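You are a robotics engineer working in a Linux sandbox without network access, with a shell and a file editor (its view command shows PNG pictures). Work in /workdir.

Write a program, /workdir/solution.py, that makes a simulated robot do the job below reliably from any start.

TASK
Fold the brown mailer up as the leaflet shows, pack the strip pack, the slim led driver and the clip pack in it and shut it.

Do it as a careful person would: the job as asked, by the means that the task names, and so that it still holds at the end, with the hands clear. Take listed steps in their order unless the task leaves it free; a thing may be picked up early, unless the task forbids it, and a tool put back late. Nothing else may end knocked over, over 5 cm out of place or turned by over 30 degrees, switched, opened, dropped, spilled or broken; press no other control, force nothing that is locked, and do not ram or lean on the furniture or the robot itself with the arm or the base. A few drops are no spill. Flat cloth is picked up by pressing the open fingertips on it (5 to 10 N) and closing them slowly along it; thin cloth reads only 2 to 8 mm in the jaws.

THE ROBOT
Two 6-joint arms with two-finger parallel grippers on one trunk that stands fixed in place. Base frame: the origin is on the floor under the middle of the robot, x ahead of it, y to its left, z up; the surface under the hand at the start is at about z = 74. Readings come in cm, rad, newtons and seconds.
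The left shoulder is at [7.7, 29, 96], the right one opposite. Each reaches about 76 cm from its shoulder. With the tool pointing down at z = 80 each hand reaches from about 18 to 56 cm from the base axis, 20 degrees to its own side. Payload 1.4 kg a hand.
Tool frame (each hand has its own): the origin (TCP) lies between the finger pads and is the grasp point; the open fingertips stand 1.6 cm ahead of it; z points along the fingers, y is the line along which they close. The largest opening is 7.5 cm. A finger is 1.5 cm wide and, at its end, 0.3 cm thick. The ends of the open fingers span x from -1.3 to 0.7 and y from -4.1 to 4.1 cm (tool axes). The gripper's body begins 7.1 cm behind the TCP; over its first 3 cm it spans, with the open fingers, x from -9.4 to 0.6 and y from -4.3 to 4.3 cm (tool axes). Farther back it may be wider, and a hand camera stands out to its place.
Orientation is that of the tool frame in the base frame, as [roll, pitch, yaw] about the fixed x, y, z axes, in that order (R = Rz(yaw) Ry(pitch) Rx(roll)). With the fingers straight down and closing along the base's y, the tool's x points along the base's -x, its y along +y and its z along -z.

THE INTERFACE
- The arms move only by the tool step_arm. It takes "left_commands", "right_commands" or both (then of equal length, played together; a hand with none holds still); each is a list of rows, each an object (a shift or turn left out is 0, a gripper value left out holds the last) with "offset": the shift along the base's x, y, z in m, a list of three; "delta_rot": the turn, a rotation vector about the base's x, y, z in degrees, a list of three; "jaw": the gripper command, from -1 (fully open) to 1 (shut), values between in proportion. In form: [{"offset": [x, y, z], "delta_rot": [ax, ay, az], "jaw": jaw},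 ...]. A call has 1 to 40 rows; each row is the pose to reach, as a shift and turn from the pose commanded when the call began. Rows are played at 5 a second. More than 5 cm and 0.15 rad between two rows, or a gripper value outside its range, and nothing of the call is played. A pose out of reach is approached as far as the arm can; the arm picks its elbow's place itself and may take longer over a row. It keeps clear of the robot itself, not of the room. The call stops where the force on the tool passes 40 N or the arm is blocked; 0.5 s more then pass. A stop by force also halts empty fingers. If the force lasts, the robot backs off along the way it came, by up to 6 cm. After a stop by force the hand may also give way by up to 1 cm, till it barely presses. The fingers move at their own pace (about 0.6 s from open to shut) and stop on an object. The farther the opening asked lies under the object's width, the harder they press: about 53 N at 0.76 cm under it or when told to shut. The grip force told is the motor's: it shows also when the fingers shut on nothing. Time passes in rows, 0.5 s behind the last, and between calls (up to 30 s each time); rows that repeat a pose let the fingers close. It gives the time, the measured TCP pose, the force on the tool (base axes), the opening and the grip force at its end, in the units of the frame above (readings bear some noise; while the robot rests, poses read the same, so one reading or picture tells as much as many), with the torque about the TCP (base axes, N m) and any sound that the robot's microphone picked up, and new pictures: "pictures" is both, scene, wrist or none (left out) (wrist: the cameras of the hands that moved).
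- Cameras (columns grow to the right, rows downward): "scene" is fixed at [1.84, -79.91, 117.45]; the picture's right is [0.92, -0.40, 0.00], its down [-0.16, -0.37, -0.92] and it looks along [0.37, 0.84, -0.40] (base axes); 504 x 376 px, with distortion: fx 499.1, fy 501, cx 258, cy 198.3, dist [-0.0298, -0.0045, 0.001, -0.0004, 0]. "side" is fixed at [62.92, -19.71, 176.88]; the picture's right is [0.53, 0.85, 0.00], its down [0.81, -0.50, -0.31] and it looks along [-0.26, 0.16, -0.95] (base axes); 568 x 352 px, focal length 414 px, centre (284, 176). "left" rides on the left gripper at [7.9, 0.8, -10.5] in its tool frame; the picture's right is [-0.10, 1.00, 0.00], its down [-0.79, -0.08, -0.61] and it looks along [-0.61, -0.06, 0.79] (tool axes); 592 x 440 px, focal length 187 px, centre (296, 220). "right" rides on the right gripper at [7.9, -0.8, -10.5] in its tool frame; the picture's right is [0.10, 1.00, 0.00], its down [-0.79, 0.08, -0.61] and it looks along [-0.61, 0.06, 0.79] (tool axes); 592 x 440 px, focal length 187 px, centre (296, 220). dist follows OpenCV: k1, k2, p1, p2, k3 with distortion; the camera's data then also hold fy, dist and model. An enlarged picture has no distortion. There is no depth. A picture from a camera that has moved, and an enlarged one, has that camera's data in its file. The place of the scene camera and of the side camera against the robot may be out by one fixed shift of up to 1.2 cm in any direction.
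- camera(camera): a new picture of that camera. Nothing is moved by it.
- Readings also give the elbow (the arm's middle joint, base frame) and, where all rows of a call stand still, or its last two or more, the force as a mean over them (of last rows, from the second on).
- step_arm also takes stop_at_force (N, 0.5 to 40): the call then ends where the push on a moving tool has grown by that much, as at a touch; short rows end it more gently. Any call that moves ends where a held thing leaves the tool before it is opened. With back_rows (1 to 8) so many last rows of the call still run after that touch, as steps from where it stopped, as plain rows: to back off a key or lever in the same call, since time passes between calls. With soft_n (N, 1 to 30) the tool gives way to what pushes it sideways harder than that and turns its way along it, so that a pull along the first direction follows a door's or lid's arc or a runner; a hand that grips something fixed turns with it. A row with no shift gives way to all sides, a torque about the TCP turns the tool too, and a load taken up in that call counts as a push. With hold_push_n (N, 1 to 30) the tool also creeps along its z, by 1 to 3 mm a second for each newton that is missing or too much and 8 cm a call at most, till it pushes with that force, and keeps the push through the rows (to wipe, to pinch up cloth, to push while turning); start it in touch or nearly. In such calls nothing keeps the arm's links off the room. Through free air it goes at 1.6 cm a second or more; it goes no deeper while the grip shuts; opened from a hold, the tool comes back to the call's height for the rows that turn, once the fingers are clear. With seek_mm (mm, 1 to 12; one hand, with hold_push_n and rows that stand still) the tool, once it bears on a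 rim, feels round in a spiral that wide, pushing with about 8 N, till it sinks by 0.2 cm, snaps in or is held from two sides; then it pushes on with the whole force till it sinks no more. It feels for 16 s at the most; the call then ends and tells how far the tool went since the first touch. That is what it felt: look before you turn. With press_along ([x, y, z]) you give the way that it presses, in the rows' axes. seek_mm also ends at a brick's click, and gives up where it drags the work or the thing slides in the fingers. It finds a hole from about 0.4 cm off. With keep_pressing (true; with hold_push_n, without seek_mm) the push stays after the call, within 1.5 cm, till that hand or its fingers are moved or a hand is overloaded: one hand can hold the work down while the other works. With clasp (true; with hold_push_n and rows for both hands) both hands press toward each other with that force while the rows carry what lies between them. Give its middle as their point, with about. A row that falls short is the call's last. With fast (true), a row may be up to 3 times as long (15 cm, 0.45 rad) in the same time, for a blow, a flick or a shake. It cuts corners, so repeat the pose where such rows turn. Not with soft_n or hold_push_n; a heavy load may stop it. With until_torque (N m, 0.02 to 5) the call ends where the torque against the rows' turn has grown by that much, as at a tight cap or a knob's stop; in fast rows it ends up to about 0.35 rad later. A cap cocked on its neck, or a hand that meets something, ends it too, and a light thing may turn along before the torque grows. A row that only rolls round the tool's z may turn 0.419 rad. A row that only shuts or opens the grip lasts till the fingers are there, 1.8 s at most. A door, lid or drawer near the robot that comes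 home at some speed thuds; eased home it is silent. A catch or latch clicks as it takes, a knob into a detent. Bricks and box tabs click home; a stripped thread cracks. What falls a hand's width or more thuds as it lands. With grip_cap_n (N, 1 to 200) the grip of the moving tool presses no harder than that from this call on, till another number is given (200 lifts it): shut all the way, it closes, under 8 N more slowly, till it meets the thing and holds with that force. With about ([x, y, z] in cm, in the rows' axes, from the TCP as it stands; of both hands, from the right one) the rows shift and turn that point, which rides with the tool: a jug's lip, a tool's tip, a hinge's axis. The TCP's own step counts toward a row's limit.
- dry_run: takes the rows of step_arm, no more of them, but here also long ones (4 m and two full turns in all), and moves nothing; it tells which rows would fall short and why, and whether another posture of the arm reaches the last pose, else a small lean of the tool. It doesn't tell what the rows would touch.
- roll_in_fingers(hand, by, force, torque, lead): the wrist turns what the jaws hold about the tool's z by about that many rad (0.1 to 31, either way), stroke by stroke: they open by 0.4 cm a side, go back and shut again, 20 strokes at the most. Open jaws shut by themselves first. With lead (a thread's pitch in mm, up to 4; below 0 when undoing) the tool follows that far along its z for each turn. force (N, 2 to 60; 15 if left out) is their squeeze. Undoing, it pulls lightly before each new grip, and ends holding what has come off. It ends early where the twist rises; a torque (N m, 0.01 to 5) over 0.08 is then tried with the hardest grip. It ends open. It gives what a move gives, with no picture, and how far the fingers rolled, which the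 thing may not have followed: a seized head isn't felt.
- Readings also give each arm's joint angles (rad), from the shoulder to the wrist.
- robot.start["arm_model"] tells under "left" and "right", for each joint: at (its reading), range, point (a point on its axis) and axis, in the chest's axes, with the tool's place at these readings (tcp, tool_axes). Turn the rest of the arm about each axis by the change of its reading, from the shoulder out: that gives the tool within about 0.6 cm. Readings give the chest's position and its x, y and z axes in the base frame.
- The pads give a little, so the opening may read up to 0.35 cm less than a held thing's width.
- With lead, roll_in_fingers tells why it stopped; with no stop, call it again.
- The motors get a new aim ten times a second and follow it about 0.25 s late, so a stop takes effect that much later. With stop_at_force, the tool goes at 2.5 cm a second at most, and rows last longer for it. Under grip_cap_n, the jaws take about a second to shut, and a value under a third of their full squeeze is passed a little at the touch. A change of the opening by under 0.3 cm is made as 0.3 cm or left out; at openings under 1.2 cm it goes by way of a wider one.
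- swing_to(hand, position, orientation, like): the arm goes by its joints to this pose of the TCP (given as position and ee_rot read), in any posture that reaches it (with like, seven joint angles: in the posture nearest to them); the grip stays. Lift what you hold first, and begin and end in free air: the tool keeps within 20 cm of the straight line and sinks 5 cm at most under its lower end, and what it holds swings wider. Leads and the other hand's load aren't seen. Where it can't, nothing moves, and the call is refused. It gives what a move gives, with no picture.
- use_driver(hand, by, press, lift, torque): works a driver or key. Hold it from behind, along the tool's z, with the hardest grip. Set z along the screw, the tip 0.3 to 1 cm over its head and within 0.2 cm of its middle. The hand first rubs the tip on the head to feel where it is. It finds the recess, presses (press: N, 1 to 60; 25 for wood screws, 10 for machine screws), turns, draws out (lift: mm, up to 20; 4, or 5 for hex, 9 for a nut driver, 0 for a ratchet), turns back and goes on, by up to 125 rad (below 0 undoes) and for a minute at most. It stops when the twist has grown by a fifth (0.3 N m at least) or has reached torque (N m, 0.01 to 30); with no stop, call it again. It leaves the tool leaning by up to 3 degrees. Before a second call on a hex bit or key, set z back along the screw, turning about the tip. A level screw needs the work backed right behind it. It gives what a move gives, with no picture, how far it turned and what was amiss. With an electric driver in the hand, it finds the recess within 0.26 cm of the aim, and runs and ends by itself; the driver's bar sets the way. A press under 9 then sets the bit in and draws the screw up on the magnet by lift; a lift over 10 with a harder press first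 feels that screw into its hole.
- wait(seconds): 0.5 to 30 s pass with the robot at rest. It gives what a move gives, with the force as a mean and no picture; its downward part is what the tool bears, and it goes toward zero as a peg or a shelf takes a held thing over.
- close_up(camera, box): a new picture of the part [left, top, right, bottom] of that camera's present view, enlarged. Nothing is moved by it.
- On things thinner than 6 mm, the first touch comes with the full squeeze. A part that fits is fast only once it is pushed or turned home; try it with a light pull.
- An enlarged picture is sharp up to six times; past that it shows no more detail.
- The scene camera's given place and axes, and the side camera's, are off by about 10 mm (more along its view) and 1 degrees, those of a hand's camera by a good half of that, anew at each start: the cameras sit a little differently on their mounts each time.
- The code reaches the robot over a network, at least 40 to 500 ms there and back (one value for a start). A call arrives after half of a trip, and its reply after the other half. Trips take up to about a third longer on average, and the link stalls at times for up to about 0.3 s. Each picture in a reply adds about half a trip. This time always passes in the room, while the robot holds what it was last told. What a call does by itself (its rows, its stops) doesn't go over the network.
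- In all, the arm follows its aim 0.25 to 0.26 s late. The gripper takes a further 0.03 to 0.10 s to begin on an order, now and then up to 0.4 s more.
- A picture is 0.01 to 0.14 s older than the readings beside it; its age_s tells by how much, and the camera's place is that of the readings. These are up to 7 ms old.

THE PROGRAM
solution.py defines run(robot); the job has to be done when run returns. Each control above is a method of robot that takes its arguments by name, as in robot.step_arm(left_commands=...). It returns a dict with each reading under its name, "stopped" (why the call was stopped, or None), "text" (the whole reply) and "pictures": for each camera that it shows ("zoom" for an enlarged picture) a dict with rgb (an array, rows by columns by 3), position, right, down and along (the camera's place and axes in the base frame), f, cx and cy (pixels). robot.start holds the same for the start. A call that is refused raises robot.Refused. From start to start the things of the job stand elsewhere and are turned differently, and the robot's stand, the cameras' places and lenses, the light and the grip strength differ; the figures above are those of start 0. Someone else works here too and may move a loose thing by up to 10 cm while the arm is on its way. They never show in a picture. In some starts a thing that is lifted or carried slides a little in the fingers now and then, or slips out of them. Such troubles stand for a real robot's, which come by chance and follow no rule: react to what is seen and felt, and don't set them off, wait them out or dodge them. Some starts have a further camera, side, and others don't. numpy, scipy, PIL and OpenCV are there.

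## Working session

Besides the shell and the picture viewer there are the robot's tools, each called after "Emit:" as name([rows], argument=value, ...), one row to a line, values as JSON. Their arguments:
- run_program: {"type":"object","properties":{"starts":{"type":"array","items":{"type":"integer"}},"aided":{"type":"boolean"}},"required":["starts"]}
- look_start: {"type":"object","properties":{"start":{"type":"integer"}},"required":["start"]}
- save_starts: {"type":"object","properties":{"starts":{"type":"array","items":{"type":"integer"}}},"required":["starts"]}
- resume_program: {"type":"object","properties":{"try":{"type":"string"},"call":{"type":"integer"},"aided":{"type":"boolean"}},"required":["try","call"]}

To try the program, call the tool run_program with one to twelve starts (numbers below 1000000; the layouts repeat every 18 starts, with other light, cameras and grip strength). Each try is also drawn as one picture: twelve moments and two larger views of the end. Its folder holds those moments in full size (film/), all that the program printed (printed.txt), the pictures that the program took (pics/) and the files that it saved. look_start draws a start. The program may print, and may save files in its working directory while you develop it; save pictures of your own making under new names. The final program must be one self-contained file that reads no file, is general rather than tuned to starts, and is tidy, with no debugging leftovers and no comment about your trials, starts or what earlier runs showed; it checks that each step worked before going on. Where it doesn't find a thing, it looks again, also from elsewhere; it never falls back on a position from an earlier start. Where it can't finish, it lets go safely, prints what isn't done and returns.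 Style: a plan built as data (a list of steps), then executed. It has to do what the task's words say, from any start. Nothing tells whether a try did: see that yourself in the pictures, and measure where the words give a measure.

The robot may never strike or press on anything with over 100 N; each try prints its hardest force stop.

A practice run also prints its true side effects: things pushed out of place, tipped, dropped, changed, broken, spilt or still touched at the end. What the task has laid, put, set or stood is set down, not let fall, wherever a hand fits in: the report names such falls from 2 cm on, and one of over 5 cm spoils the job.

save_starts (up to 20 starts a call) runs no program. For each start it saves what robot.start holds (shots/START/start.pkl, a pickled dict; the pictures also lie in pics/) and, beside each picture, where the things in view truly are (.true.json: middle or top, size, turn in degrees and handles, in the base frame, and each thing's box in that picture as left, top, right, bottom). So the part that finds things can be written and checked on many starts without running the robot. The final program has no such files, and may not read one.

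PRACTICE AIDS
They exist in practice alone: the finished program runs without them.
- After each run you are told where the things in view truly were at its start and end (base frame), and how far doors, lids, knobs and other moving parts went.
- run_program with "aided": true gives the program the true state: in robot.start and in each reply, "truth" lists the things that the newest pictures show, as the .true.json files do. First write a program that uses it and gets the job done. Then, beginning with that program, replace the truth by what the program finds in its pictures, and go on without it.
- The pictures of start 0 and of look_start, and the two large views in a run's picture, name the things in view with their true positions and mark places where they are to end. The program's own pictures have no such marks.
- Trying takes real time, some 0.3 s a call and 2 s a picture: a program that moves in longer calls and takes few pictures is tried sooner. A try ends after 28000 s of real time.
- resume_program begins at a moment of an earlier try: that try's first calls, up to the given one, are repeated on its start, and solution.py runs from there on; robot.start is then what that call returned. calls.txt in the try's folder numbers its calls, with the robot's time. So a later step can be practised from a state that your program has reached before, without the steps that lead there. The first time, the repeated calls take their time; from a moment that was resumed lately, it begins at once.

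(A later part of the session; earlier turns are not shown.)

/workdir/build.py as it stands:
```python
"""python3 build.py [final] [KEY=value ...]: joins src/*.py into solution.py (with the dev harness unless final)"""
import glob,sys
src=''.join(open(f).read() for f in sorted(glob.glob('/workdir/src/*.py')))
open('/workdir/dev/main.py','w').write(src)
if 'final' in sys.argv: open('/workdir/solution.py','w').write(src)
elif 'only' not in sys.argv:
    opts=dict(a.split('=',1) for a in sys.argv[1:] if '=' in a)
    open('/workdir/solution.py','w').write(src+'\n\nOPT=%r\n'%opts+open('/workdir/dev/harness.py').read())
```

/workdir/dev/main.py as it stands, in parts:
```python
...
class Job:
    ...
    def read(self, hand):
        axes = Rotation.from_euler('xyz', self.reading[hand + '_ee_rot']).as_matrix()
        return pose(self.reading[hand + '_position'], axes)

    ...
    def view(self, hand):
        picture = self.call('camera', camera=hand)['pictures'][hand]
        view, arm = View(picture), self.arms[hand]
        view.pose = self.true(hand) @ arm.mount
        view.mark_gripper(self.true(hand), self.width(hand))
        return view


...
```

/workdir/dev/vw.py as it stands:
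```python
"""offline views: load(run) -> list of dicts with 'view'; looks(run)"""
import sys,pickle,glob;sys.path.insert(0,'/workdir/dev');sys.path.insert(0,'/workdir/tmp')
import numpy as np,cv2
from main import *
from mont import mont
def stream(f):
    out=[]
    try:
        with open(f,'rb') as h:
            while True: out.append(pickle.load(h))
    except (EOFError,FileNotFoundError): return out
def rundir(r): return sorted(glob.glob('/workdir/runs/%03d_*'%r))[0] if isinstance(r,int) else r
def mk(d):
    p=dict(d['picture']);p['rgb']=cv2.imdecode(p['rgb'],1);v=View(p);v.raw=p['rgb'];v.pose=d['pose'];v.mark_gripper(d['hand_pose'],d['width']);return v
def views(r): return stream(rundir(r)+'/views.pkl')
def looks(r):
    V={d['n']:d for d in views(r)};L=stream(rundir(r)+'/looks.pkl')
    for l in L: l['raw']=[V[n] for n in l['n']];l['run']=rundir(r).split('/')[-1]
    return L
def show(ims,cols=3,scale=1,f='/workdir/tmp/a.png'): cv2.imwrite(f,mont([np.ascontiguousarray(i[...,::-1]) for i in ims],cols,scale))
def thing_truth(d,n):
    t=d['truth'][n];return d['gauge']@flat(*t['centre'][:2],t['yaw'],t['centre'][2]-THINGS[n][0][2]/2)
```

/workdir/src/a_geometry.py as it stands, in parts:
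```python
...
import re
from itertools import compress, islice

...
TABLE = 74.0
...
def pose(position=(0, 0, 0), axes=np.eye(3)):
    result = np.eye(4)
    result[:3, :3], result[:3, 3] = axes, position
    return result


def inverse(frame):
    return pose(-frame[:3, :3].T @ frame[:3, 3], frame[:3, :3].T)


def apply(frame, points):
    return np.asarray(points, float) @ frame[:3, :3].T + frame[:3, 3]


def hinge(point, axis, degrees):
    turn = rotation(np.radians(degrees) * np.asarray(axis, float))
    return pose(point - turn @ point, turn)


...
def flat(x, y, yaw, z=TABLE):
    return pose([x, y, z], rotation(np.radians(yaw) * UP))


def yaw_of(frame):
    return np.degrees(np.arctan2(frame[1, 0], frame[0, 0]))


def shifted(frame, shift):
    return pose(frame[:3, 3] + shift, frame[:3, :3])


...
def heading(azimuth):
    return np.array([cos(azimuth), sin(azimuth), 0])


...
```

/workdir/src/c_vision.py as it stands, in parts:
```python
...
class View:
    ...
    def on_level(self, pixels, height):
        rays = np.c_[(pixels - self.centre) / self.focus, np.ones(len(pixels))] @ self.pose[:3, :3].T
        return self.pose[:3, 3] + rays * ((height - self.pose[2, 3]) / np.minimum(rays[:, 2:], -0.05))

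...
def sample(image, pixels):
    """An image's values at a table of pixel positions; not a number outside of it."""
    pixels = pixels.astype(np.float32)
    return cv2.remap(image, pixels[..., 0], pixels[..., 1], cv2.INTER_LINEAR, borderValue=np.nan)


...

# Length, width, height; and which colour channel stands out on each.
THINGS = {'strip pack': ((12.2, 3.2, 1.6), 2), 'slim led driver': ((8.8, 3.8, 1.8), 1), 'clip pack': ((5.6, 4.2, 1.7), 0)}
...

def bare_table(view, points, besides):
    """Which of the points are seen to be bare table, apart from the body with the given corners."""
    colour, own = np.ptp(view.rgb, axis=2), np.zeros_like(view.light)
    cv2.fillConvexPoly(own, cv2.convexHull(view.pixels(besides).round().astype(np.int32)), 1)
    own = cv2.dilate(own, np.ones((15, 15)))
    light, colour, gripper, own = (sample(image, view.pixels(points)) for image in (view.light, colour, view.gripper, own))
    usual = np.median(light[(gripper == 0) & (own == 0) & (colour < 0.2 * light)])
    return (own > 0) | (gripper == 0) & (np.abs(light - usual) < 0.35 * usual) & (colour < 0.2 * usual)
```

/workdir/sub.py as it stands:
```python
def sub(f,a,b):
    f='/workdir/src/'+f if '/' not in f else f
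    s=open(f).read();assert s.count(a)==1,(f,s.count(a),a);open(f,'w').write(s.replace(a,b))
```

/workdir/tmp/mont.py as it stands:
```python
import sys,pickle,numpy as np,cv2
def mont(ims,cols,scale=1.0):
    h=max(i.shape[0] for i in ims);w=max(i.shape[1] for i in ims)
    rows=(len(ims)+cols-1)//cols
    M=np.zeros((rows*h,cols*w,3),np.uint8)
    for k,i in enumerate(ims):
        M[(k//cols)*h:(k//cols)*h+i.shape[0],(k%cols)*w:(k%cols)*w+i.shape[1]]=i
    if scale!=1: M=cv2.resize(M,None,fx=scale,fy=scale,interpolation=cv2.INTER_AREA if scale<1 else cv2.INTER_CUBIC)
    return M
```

View /workdir/tmp/a.png

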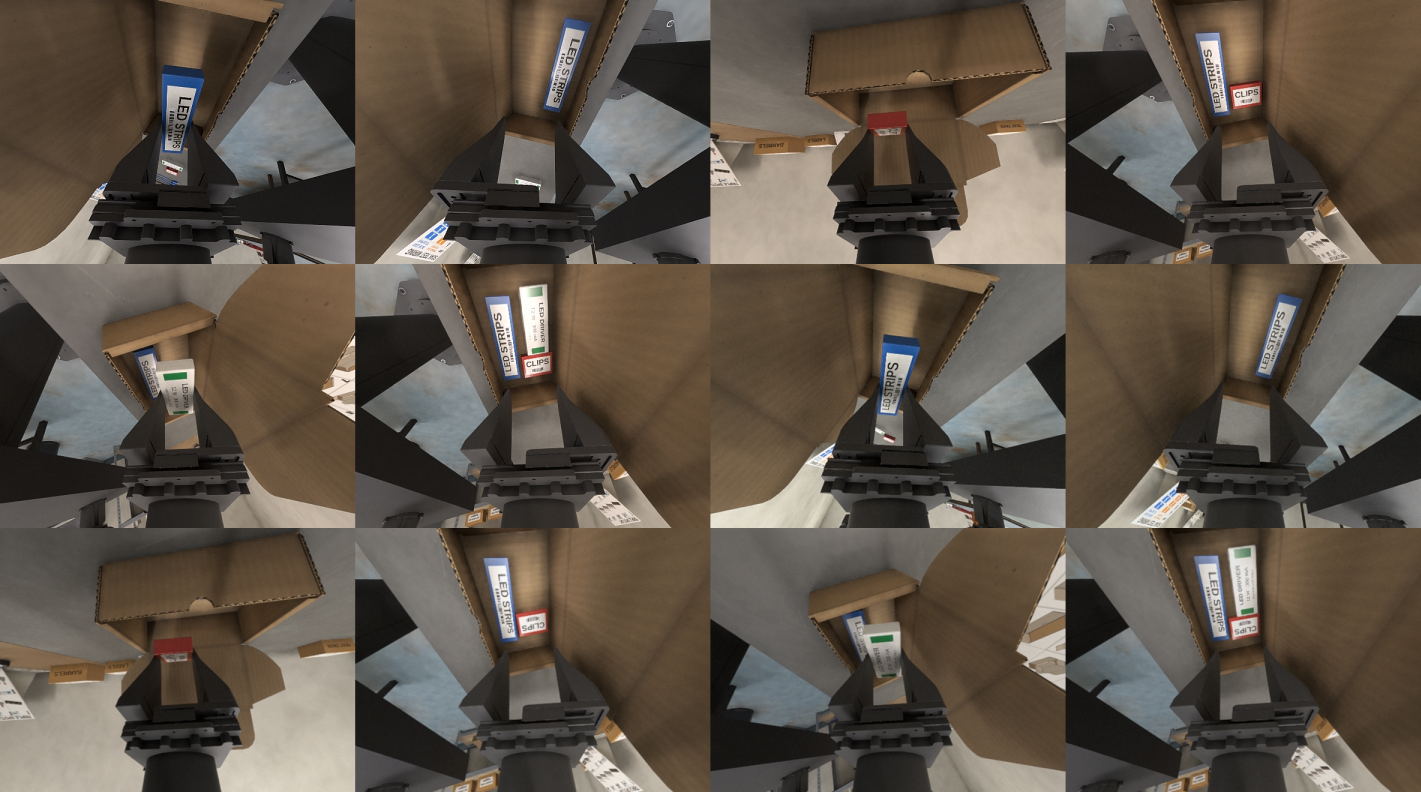

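```bash
cd /workdir && cat > tmp/t3.py <<'E'
import sys;sys.path.insert(0,'/workdir/dev')
from vw import *
name='slim led driver'
for r in sorted(glob.glob('/workdir/runs/0[78][06789]_*')):
  for d in views(r):
    if name not in d['fresh'] or d['truth'][name]['tilt']>1 or d['truth'][name]['centre'][2]>75.3: continue
    v=mk(d);P=thing_truth(d,name);dist=np.linalg.norm(v.pose[:3,3]-P[:3,3])
    if dist>27: continue
    rgb=cv2.GaussianBlur(v.rgb,(0,0),.6);lead=(rgb[...,1]-np.delete(rgb,1,2).max(2))/(v.light+15)
    px=np.argwhere(lead>.12)[:,::-1].astype(float)
    if not len(px): continue
    Q=apply(inverse(P),v.on_level(px,P[2,3]+1.8));m=(np.abs(Q[:,0])<6)&(np.abs(Q[:,1])<3.5);Q=Q[m]
    if len(Q)<30 or np.ptp(Q[:,0])<6: continue
    _,s,_=cv2.minAreaRect(Q[:,:2].astype(np.float32))
    a,b=Q[Q[:,0]>0],Q[Q[:,0]<0]
    print(r[-8:],d['n'],'%.0f'%dist,np.round(sorted(s),2),np.round([a[:,0].min(),a[:,0].max(),b[:,0].min(),b[:,0].max(),Q[:,1].mean()],2),'lead %.2f'%np.median(lead[lead>.12][m]))
E
python3 tmp/t3.py | awk 'NR%2==0' | head -30
```

```text
8_start2 256 17 [2.14 8.29] [ 3.44  4.27 -4.01 -3.2  -0.08] lead 0.35
9_start0 272 23 [2.18 8.03] [ 3.57  4.09 -3.98 -3.19 -0.1 ] lead 0.17
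9_start0 299 22 [2.25 8.48] [ 3.27  4.17 -4.26 -3.4   0.45] lead 0.20
_start14 283 23 [2.16 8.5 ] [ 3.54  4.36 -4.15 -3.2   0.15] lead 0.23
_start14 310 22 [2.27 8.45] [ 3.48  4.34 -4.1  -3.23 -0.55] lead 0.23
0_start1 286 25 [2.13 8.17] [ 3.44  4.1  -4.08 -3.27  0.07] lead 0.26
0_start1 317 24 [2.3  8.33] [ 3.32  4.19 -4.15 -3.22  0.12] lead 0.38
_start11 57 23 [2.29 8.31] [ 3.12  3.97 -4.36 -3.55 -0.09] lead 0.24
_start11 311 24 [2.09 8.21] [ 2.83  3.78 -4.43 -3.64 -0.11] lead 0.24
_start11 338 22 [2.28 8.38] [ 3.35  4.23 -4.12 -3.33  0.56] lead 0.31
_start16 90 25 [2.15 8.13] [ 3.3   4.12 -4.01 -3.28  0.3 ] lead 0.32
_start16 342 23 [2.09 8.39] [ 3.13  3.93 -4.42 -3.58 -0.39] lead 0.20
0_start4 8 26 [2.26 8.19] [ 3.06  3.89 -4.29 -3.41 -0.02] lead 0.33
0_start4 14 25 [2.26 8.26] [ 2.72  3.52 -4.76 -3.89 -0.04] lead 0.40
0_start4 23 27 [2.07 8.35] [ 2.85  3.62 -4.69 -3.78  0.07] lead 0.27
0_start7 61 22 [2.21 8.13] [ 3.28  4.06 -4.08 -3.24 -0.06] lead 0.19
```

```bash
cd /workdir && python3 - <<'E'
s=open('src/c_vision.py').read()
a=s.index('# Length, width, height; and which');b=s.index('def bare_table')
new='''# Length, width and height; the colour channel that stands out on the thing, and by how much.
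THINGS = {'strip pack': ((12.2, 3.2, 1.6), 2, 0.17), 'slim led driver': ((8.8, 3.8, 1.8), 1, 0.1),
          'clip pack': ((5.6, 4.2, 1.7), 0, 0.4)}
COMPASS = np.array([heading(azimuth)[:2] for azimuth in range(180, 540, 15)])


def corners_of(name, levels=(0, 1)):
    return np.array([(x, y, z) for x in (-0.5, 0.5) for y in (-0.5, 0.5) for z in levels]) * THINGS[name][0]


def coloured_corners(name):
    """The packs are coloured all round, the driver only by a patch at each end of its top."""
    return corners_of(name) if 'pack' in name else corners_of(name, (1,)) * [0.95, 0.61, 1]


def patches(view, name):
    """The outlines of the largest patches of a thing's colour."""
    _, channel, least = THINGS[name]
    rgb = cv2.GaussianBlur(view.rgb, (0, 0), 0.6)
    lead = (rgb[..., channel] - np.delete(rgb, channel, 2).max(2)) / (view.light + 15)
    outlines, _ = cv2.findContours((lead > least).astype(np.uint8), cv2.RETR_EXTERNAL, cv2.CHAIN_APPROX_NONE)
    return sorted((outline[:, 0].astype(float) for outline in outlines if len(outline) > 7), key=len)[-25:]


def fit_thing(view, name, pixels, posed, first, ways=COMPASS, weights=0):
    """Poses a thing so that its colour reaches as far as the pixels do, each way. Gives the miss in cm, too."""
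    def misses(state):
        reach = (view.pixels(apply(posed(state), coloured_corners(name))) @ ways.T).max(0)
        return np.r_[reach - (pixels @ ways.T).max(0) - 0.2, weights * state]

    fit = least_squares(misses, first, loss='soft_l1', x_scale='jac')
    scale = np.linalg.norm(posed(fit.x)[:3, 3] - view.pose[:3, 3]) / view.focus
    return scale * np.sqrt(np.mean(fit.fun[:len(ways)] ** 2)), fit.x


def find_thing(view, name, level=TABLE):
    """The pose of the middle of a thing's underside, or None if it isn't seen lying flat at that level."""
    size, best, least = np.ptp(coloured_corners(name), axis=0), None, 0.22
    for pair in combinations_with_replacement(patches(view, name), 2):
        pixels = np.concatenate(pair)
        top = view.on_level(pixels, level + THINGS[name][0][2])
        middle, sides, yaw = cv2.minAreaRect(top[:, :2].astype(np.float32))
        if 0.8 < max(sides) / size[0] < 1.7 and 0.6 < min(sides) / size[1] < 2.2:
            for turn in (0, 90):
                miss, state = fit_thing(view, name, pixels, lambda at: flat(*at, level), [*middle, yaw + turn])
                if miss < least:
                    best, least = flat(*state, level), miss
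    return best


def find_slide(view, name, hand_pose, held):
    """How far a thing has slid and turned between the fingers, from its end that faces the camera."""
    def posed(state):
        return hand_pose @ slid(held, *state)

    fits = [fit_thing(view, name, pixels, posed, [0, 0], COMPASS[:13], np.array([1, 0.3]))
            for pixels in patches(view, name) if len(pixels) > 50]
    miss, state = min(fits, key=lambda fit: fit[0], default=(np.inf, None))
    return state if miss < 0.25 else None


def slid(held, shift, turn):
    """A thing's pose in the tool's frame, after it slid along the table and turned between the fingertips."""
    thing = inverse(held)
    return hinge(np.array([0, 0, 1]), V, turn) @ shifted(thing, shift * np.cross(V, thing[:3, 2]))


'''
open('src/c_vision.py','w').write(s[:a]+new+s[b:])
from sub import sub
sub('a_geometry.py','from itertools import compress, islice','from itertools import combinations_with_replacement, compress, islice')
E
python3 build.py only; cat > tmp/t4.py <<'E'
import sys,time;sys.path.insert(0,'/workdir/dev')
from vw import *
R={n:[] for n in THINGS};miss=[];bad=[];t0=time.time();N=0
for r in sorted(glob.glob('/workdir/runs/0[78][0789]_*')):
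  for d in views(r):
    if not d['title'].startswith(('find the th','set','pack')): continue
    v=mk(d)
    for name in THINGS:
        if name not in d['truth']: continue
        t=d['truth'][name];P=thing_truth(d,name);lv=74.27 if 74.2<P[2,3]<74.45 else 74;N+=1
        f=find_thing(v,name,lv)
        px=v.pixels(apply(P,corners_of(name)));vis=(sample(v.gripper,px[None])==0).all() and t['tilt']<2 and P[2,3]<74.45 and name in d['fresh'];dist=np.linalg.norm(v.pose[:3,3]-P[:3,3])
        if f is None:
            if vis and dist<45: miss.append((r[-11:],d['n'],name[:5],round(dist)))
            continue
        e=inverse(P)@f;y=(yaw_of(e)+90)%180-90
        if np.linalg.norm(e[:2,3])>1.2 or abs(y)>8: bad.append((r[-11:],d['n'],name[:5],round(dist),np.round(e[:2,3],1).tolist(),round(y),round(P[2,3],1)))
        else: R[name].append([dist,*e[:2,3],y])
print('%.2f s each'%((time.time()-t0)/N))
for n,a in R.items():
    a=np.array(a)
    for m in (a[:,0]<28,a[:,0]>=28): print(n,m.sum(),np.sqrt((a[m,1:]**2).mean(0)).round(2))
print('missed',miss);print('bad',bad)
E
python3 tmp/t4.py
```

```text
0.07 s each
strip pack 26 [0.14 0.22 0.31]
strip pack 31 [0.17 0.26 0.63]
slim led driver 19 [0.19 0.2  1.63]
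slim led driver 71 [0.13 0.18 1.61]
clip pack 25 [0.39 0.31 1.47]
clip pack 42 [0.21 0.18 1.16]
missed [('/070_start2', 27, 'slim ', 34), ('/070_start2', 31, 'clip ', 38), ('/070_start2', 56, 'clip ', 39), ('/078_start2', 251, 'strip', 44), ('/078_start2', 251, 'slim ', 36), ('/078_start2', 251, 'clip ', 39), ('/078_start2', 252, 'strip', 44), ('/078_start2', 261, 'strip', 18), ('/078_start2', 268, 'strip', 44), ('/078_start2', 268, 'slim ', 36), ('/078_start2', 269, 'strip', 44), ('/078_start2', 273, 'slim ', 23), ('/078_start2', 285, 'strip', 44), ('/078_start2', 285, 'slim ', 44), ('/078_start2', 286, 'strip', 44), ('/079_start0', 37, 'clip ', 41), ('/079_start0', 56, 'clip ', 42), ('/079_start0', 58, 'slim ', 37), ('/079_start0', 267, 'strip', 42), ('/079_start0', 268, 'strip', 43), ('/079_start0', 277, 'strip', 17), ('/079_start0', 284, 'strip', 43), ('/079_start0', 285, 'strip', 43), ('/079_start0', 285, 'clip ', 43), ('/079_start0', 294, 'clip ', 26), ('/079_start0', 301, 'strip', 42), ('/079_start0', 301, 'slim ', 43), ('/079_start0', 302, 'strip', 43), ('/079_start0', 302, 'clip ', 43), ('079_start14', 51, 'clip ', 44), ('079_start14', 53, 'clip ', 40), ('079_start14', 64, 'slim ', 30), ('079_start14', 64, 'clip ', 44), ('079_start14', 66, 'clip ', 22), ('079_start14', 278, 'strip', 43), ('079_start14', 279, 'strip', 44), ('079_start14', 288, 'strip', 17), ('079_start14', 295, 'strip', 43), ('079_start14', 296, 'strip', 44), ('079_start14', 296, 'clip ', 45), ('079_start14', 305, 'clip ', 26), ('079_start14', 312, 'strip', 43), ('079_start14', 312, 'slim ', 43), ('079_start14', 313, 'strip', 44), ('079_start14', 313, 'clip ', 44), ('/080_start1', 72, 'slim ', 31), ('/080_start1', 313, 'clip ', 44), ('/080_start1', 324, 'clip ', 23), ('080_start11', 306, 'strip',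 43), ('080_start11', 307, 'strip', 42), ('080_start11', 316, 'strip', 17), ('080_start11', 323, 'strip', 43), ('080_start11', 324, 'strip', 42), ('080_start11', 324, 'clip ', 42), ('080_start11', 338, 'slim ', 22), ('080_start11', 340, 'strip', 43), ('080_start11', 340, 'slim ', 44), ('080_start11', 341, 'strip', 42), ('080_start11', 341, 'clip ', 42), ('080_start16', 27, 'clip ', 43), ('080_start16', 31, 'clip ', 43), ('080_start16', 35, 'clip ', 40), ('080_start16', 39, 'clip ', 45), ('080_start16', 100, 'clip ', 36), ('080_start16', 310, 'strip', 43), ('080_start16', 311, 'strip', 44), ('080_start16', 320, 'strip', 18), ('080_start16', 327, 'strip', 44), ('080_start16', 328, 'strip', 44), ('080_start16', 328, 'clip ', 44), ('080_start16', 342, 'slim ', 23), ('080_start16', 344, 'strip', 44), ('080_start16', 344, 'slim ', 44), ('080_start16', 345, 'strip', 44), ('080_start16', 345, 'clip ', 43), ('/080_start3', 31, 'clip ', 43), ('/080_start3', 33, 'clip ', 43), ('/080_start3', 45, 'clip ', 35), ('/080_start4', 61, 'slim ', 43), ('/080_start4', 71, 'slim ', 31), ('/080_start4', 74, 'slim ', 31), ('/080_start4', 78, 'slim ', 29), ('/080_start4', 78, 'clip ', 23)]
bad []
```

```bash
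cd /workdir && wc -l src/*.py
```

```text
  215 src/a_geometry.py
   59 src/b_mailer.py
  309 src/c_vision.py
  165 src/d_job.py
   68 src/d_setup.py
  153 src/e_poses.py
  321 src/f_fold.py
  199 src/g_pack.py
   95 src/h_shut.py
   40 src/i_plan.py
 1624 total
```

```bash
cd /workdir && cat src/a_geometry.py src/b_mailer.py
```

```text
"""Folds a roll-end mailer from its flat blank, packs three things in it and shuts it.

Lengths are in cm and angles in degrees, joint angles and rotation vectors in rad. A pose is a
4 x 4 matrix. The mailer's frame lies on the table under the middle of its floor, with u toward
the lid, v to the left and z up. Poses and forces of the hands are written in that frame as for
the left hand, and are mirrored for the right one.
"""
import re
from itertools import combinations_with_replacement, compress, islice

import cv2
import numpy as np
from scipy.optimize import least_squares
from scipy.spatial.transform import Rotation

TABLE = 74.0
TRUNK = np.array([14, 41, 86])  # the front upper corner of the slab that bears the arms
SIDE = {'left': 1, 'right': -1}
OTHER = {'left': 'right', 'right': 'left'}
U, V, UP = np.eye(3)


class Trouble(Exception):
    """A step did not work."""


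# ---------------------------------------------------------------------------------- geometry

def sin(degrees):
    return np.sin(np.radians(degrees))


def cos(degrees):
    return np.cos(np.radians(degrees))


def unit(vector):
    return np.asarray(vector, float) / np.linalg.norm(vector)


def rotation(vector):
    return cv2.Rodrigues(np.asarray(vector, float))[0]


def rotation_vector(matrix):
    return Rotation.from_matrix(matrix).as_rotvec()


def pose(position=(0, 0, 0), axes=np.eye(3)):
    result = np.eye(4)
    result[:3, :3], result[:3, 3] = axes, position
    return result


def inverse(frame):
    return pose(-frame[:3, :3].T @ frame[:3, 3], frame[:3, :3].T)


def apply(frame, points):
    return np.asarray(points, float) @ frame[:3, :3].T + frame[:3, 3]


def hinge(point, axis, degrees):
    turn = rotation(np.radians(degrees) * np.asarray(axis, float))
    return pose(point - turn @ point, turn)


def twist(six):
    return pose(six[:3], rotation(six[3:6]))


def flat(x, y, yaw, z=TABLE):
    return pose([x, y, z], rotation(np.radians(yaw) * UP))


def yaw_of(frame):
    return np.degrees(np.arctan2(frame[1, 0], frame[0, 0]))


def shifted(frame, shift):
    return pose(frame[:3, 3] + shift, frame[:3, :3])


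def backed(frame, distance):
    """The pose that lies back along the fingers."""
    return frame @ pose([0, 0, -distance])


def blend(first, last, share):
    turn = rotation(share * rotation_vector(last[:3, :3] @ first[:3, :3].T))
    return pose(first[:3, 3] + share * (last[:3, 3] - first[:3, 3]), turn @ first[:3, :3])


def mirrored(hand, frame):
    mirror = np.diag([1, SIDE[hand], 1, 1])
    return mirror @ frame @ mirror


def heading(azimuth):
    return np.array([cos(azimuth), sin(azimuth), 0])


def lean(azimuth, tilt):
    """The direction that is tilted from straight down toward an azimuth."""
    return sin(tilt) * heading(azimuth) - cos(tilt) * UP


FINGER_END = (0.08, 0, 1.6)
TCP = (0, 0, 0)
# The outer corners of a hand's camera, of its fingers' rail and of its wrist.
HULL = np.array([(x, sign * y, z) for sign in (-1, 1) for x, y, z in (
    (9.6, 2, -13.3), (9.6, 2, -10.6), (-9.4, 4.4, -6.4), (0.6, 4.4, -6.4), (-8, 4, -19), (-0.8, 4, -19))])


def tool(point, along, camera_side, part=FINGER_END):
    """The tool pose that has the given part of the tool at the point."""
    z = unit(along)
    x = unit(camera_side - (camera_side @ z) * z)
    axes = np.stack([x, np.cross(z, x), z], 1)
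    return pose(point - axes @ part, axes)


# -------------------------------------------------------------------------------------- arms

class Arm:
    """An arm's kinematics, with the errors that set its true poses apart from its readings."""

    LOW = np.array([-2.583, -1.535, 0.035, -1.535, 0.035, -2.059])
    HIGH = np.array([3.019, 2.059, 3.054, 1.535, 3.106, 2.059])
    SQUARE = np.array([0, 0, np.pi / 2, 0, np.pi / 2, 0])
    STIFFNESS = np.array([33000, 34000, 32000, 1500, 1400, 1050])  # N cm per rad
    # Spread of the errors: the arm's foot (6), its joints (6), its camera's mount (6).
    SPREAD = np.r_[1.5, 1, 0.6, [0.012] * 3, [0.015] * 3, [0.06] * 3, 0.6, 0.6, 0.9, [0.012] * 3]

    def __init__(self, hand, mount):
        self.sign = sign = SIDE[hand]
        self.points = np.array([[x, 30 * sign, z] for x, z in (
            (6, 92), (8, 96), (8, 122.4), (32.5, 128.4), (39.9, 128.4), (43.43, 128.4))])
        self.axes = np.array([-sign * UP, V, V, V, sign * UP, -sign * U])
        self.stretched = tool([56.53, 30 * sign, 124], U, -UP, TCP)
        self.given_mount = mount
        self.set_errors(np.zeros(18))

    def set_errors(self, errors):
        self.errors = errors
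        self.foot = pose(self.points[0]) @ twist(errors[:6]) @ pose(-self.points[0])
        self.mount = self.given_mount @ twist(errors[12:])

    def chain(self, joints):
        """The tool pose, and each joint's point and axis."""
        frame, points, axes = np.eye(4), [], []
        for point, axis, turn in zip(self.points, self.axes, joints - self.SQUARE):
            points.append(apply(frame, point))
            axes.append(frame[:3, :3] @ axis)
            frame = frame @ hinge(point, axis, np.degrees(turn))
        return frame @ self.stretched, np.array(points), np.array(axes)

    def joints(self, frame):
        """The joint angles for a tool pose, whatever their range."""
        x, z = frame[:3, 0], frame[:3, 2]
        wrist = frame[:3, 3] - 16.63 * z - 4.4 * x - [6, 30 * self.sign, 96]
        azimuth = np.arctan2(wrist[1], wrist[0])
        out = heading(np.degrees(azimuth))
        yaw = np.arcsin(np.clip(z @ np.cross(UP, out), -1, 1))
        pitch = (np.arctan2(-z[2], z @ out) + 1.5) % (2 * np.pi) - 1.5
        reach, height = wrist @ out - 2 - 7.4 * np.cos(pitch), wrist[2] + 7.4 * np.sin(pitch)
        upper, fore, span = 26.4, np.hypot(24.5, 6), np.hypot(reach, height)
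        if not 3 < span < upper + fore:
            raise Trouble('a place is out of reach')
        shoulder = np.arctan2(reach, height) - np.arccos(
            (upper ** 2 + span ** 2 - fore ** 2) / (2 * upper * span))
        elbow = np.pi + np.arctan2(6, 24.5) - np.arccos(
            (upper ** 2 + fore ** 2 - span ** 2) / (2 * upper * fore))
        unrolled = -np.sin(pitch) * out - np.cos(pitch) * UP
        roll = np.arctan2(np.cross(unrolled, x) @ z, unrolled @ x)
        return np.array([-self.sign * azimuth, shoulder, elbow, pitch - shoulder - elbow + np.pi / 2,
                         np.pi / 2 + self.sign * yaw, -self.sign * roll])

    def true_at(self, joints):
        return self.foot @ self.chain(joints + self.errors[6:12])[0]

    def true(self, read):
        return self.true_at(self.joints(read))

    def joints_for(self, true):
        return self.joints(inverse(self.foot) @ true) - self.errors[6:12]

    def told(self, true):
        return self.chain(self.joints_for(true))[0]

    def margin(self, true):
        """How far a pose keeps the joints from their ends and the hand from the trunk; below 0 it is out of reach."""
        try:
            joints = self.joints_for(true)
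        except Trouble:
            return -1.0
        off_trunk = np.linalg.norm(np.maximum(np.abs(apply(true, HULL)) - TRUNK, 0), axis=1).min()
        return min(*(joints - self.LOW), *(self.HIGH - joints), (off_trunk - 1) / 10)

    def sprung(self, frame, force, part):
        """The aim at which the soft joints make a part of the tool exert a force at this pose."""
        joints = self.joints(frame)
        _, points, axes = self.chain(joints)
        torques = np.cross(axes, apply(frame, part) - points) @ force
        return self.chain(joints + torques / self.STIFFNESS)[0]

    def between(self, first, last, share):
        """A pose on the straight way; wide turns follow the joints so as to stay in their range."""
        result = blend(first, last, share)
        if np.linalg.norm(rotation_vector(last[:3, :3] @ first[:3, :3].T)) > 0.5:
            joints = (1 - share) * self.joints(first) + share * self.joints(last)
            result[:3, :3] = self.chain(joints)[0][:3, :3]
        return result


# ------------------------------------------------------------------------------- the mailer

CARD = 0.27  # thickness
BASE_U, BASE_V = 5.9, 9.84  # creases around the floor
EAR_V, WING_V = 9.49, 8.7
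LID_U, TUCK_U = 12.66, 24.15
TOP_V, INNER_V = 16.53, 17.21


def cut_blank():
    """For each panel: its parent, a point and the axis of its crease, and its outline when flat."""
    def symmetric(half):
        return half + [(u, -v) for u, v in half[::-1]]

    ear = [(6.3, EAR_V), (6.3, 14.7), (6.65, 15.05), (10.9, 15.05), (12.25, 12.6), (12.45, EAR_V)]
    panels = {
        'base': (None, BASE_U * U, V, symmetric([(BASE_U, BASE_V), (-BASE_U, BASE_V)])),
        'front': ('base', -BASE_U * U, V, symmetric(
            [(-11.6, 0.01), (-11.73, 0.5), (-12.1, 0.9), (-12.65, 1.05), (-12.65, 9.6), (-BASE_U, 9.6)])),
        'back': ('base', BASE_U * U, -V, symmetric([(12.7, 9.6), (BASE_U, 9.6)])),
        'lid': ('back', LID_U * U, -V, symmetric([(24.2, 8.8), (LID_U, 8.8)])),
        'tuck': ('lid', TUCK_U * U, -V, symmetric(
            [(30.3, 6.1), (30.13, 6.95), (29.65, 7.65), (28.95, 8.13), (28.1, 8.3), (TUCK_U, 8.3)])),
    }
    for hand, sign in SIDE.items():
        for name, parent, crease, outline in (
                ('front ear', 'front', EAR_V, [(-u, v) for u, v in ear]),
                ('back ear', 'back', EAR_V, ear),
                ('wing', 'lid', WING_V, [(13.05, WING_V), (13.15, 9.7), (13.55, 10.7), (14.2, 11.65),
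                                         (15.15, 12.65), (16.4, 13.6), (17.9, 14.55), (21.55, 14.55),
                                         (23.55, WING_V)]),
                ('outer', 'base', BASE_V, [(6.08, BASE_V), (6.08, 16.62), (-6.08, 16.62), (-6.08, BASE_V)]),
                ('top', hand + ' outer', TOP_V, [(5.68, TOP_V), (5.66, INNER_V), (-5.66, INNER_V), (-5.68, TOP_V)]),
                ('inner', hand + ' top', INNER_V, [(5.66, INNER_V), (5.33, 23.83), (-5.33, 23.83), (-5.66, INNER_V)])):
            panels[f'{hand} {name}'] = (parent, sign * crease * V, sign * U, [(u, sign * v) for u, v in outline])
    return {name: (*rest, np.array(outline)) for name, (*rest, outline) in panels.items()}


PANELS = cut_blank()


def panel(name, angles):
    """The pose of a panel's middle plane. The angle 'base' tips the floor up about the back crease."""
    if name is None:
        return pose(CARD / 2 * UP)
    parent, point, axis, _ = PANELS[name]
    return panel(parent, angles) @ hinge(point, axis, angles.get(name, 0))


def spring_back(most):
    """The angle at which a crease comes to rest after it was bent so far."""
    return 0.58 * most - 8


def crease_force(angle, length, lever):
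    """The force that bends a crease further."""
    return 0.047 * length * (0.42 * angle + 27) / lever
```

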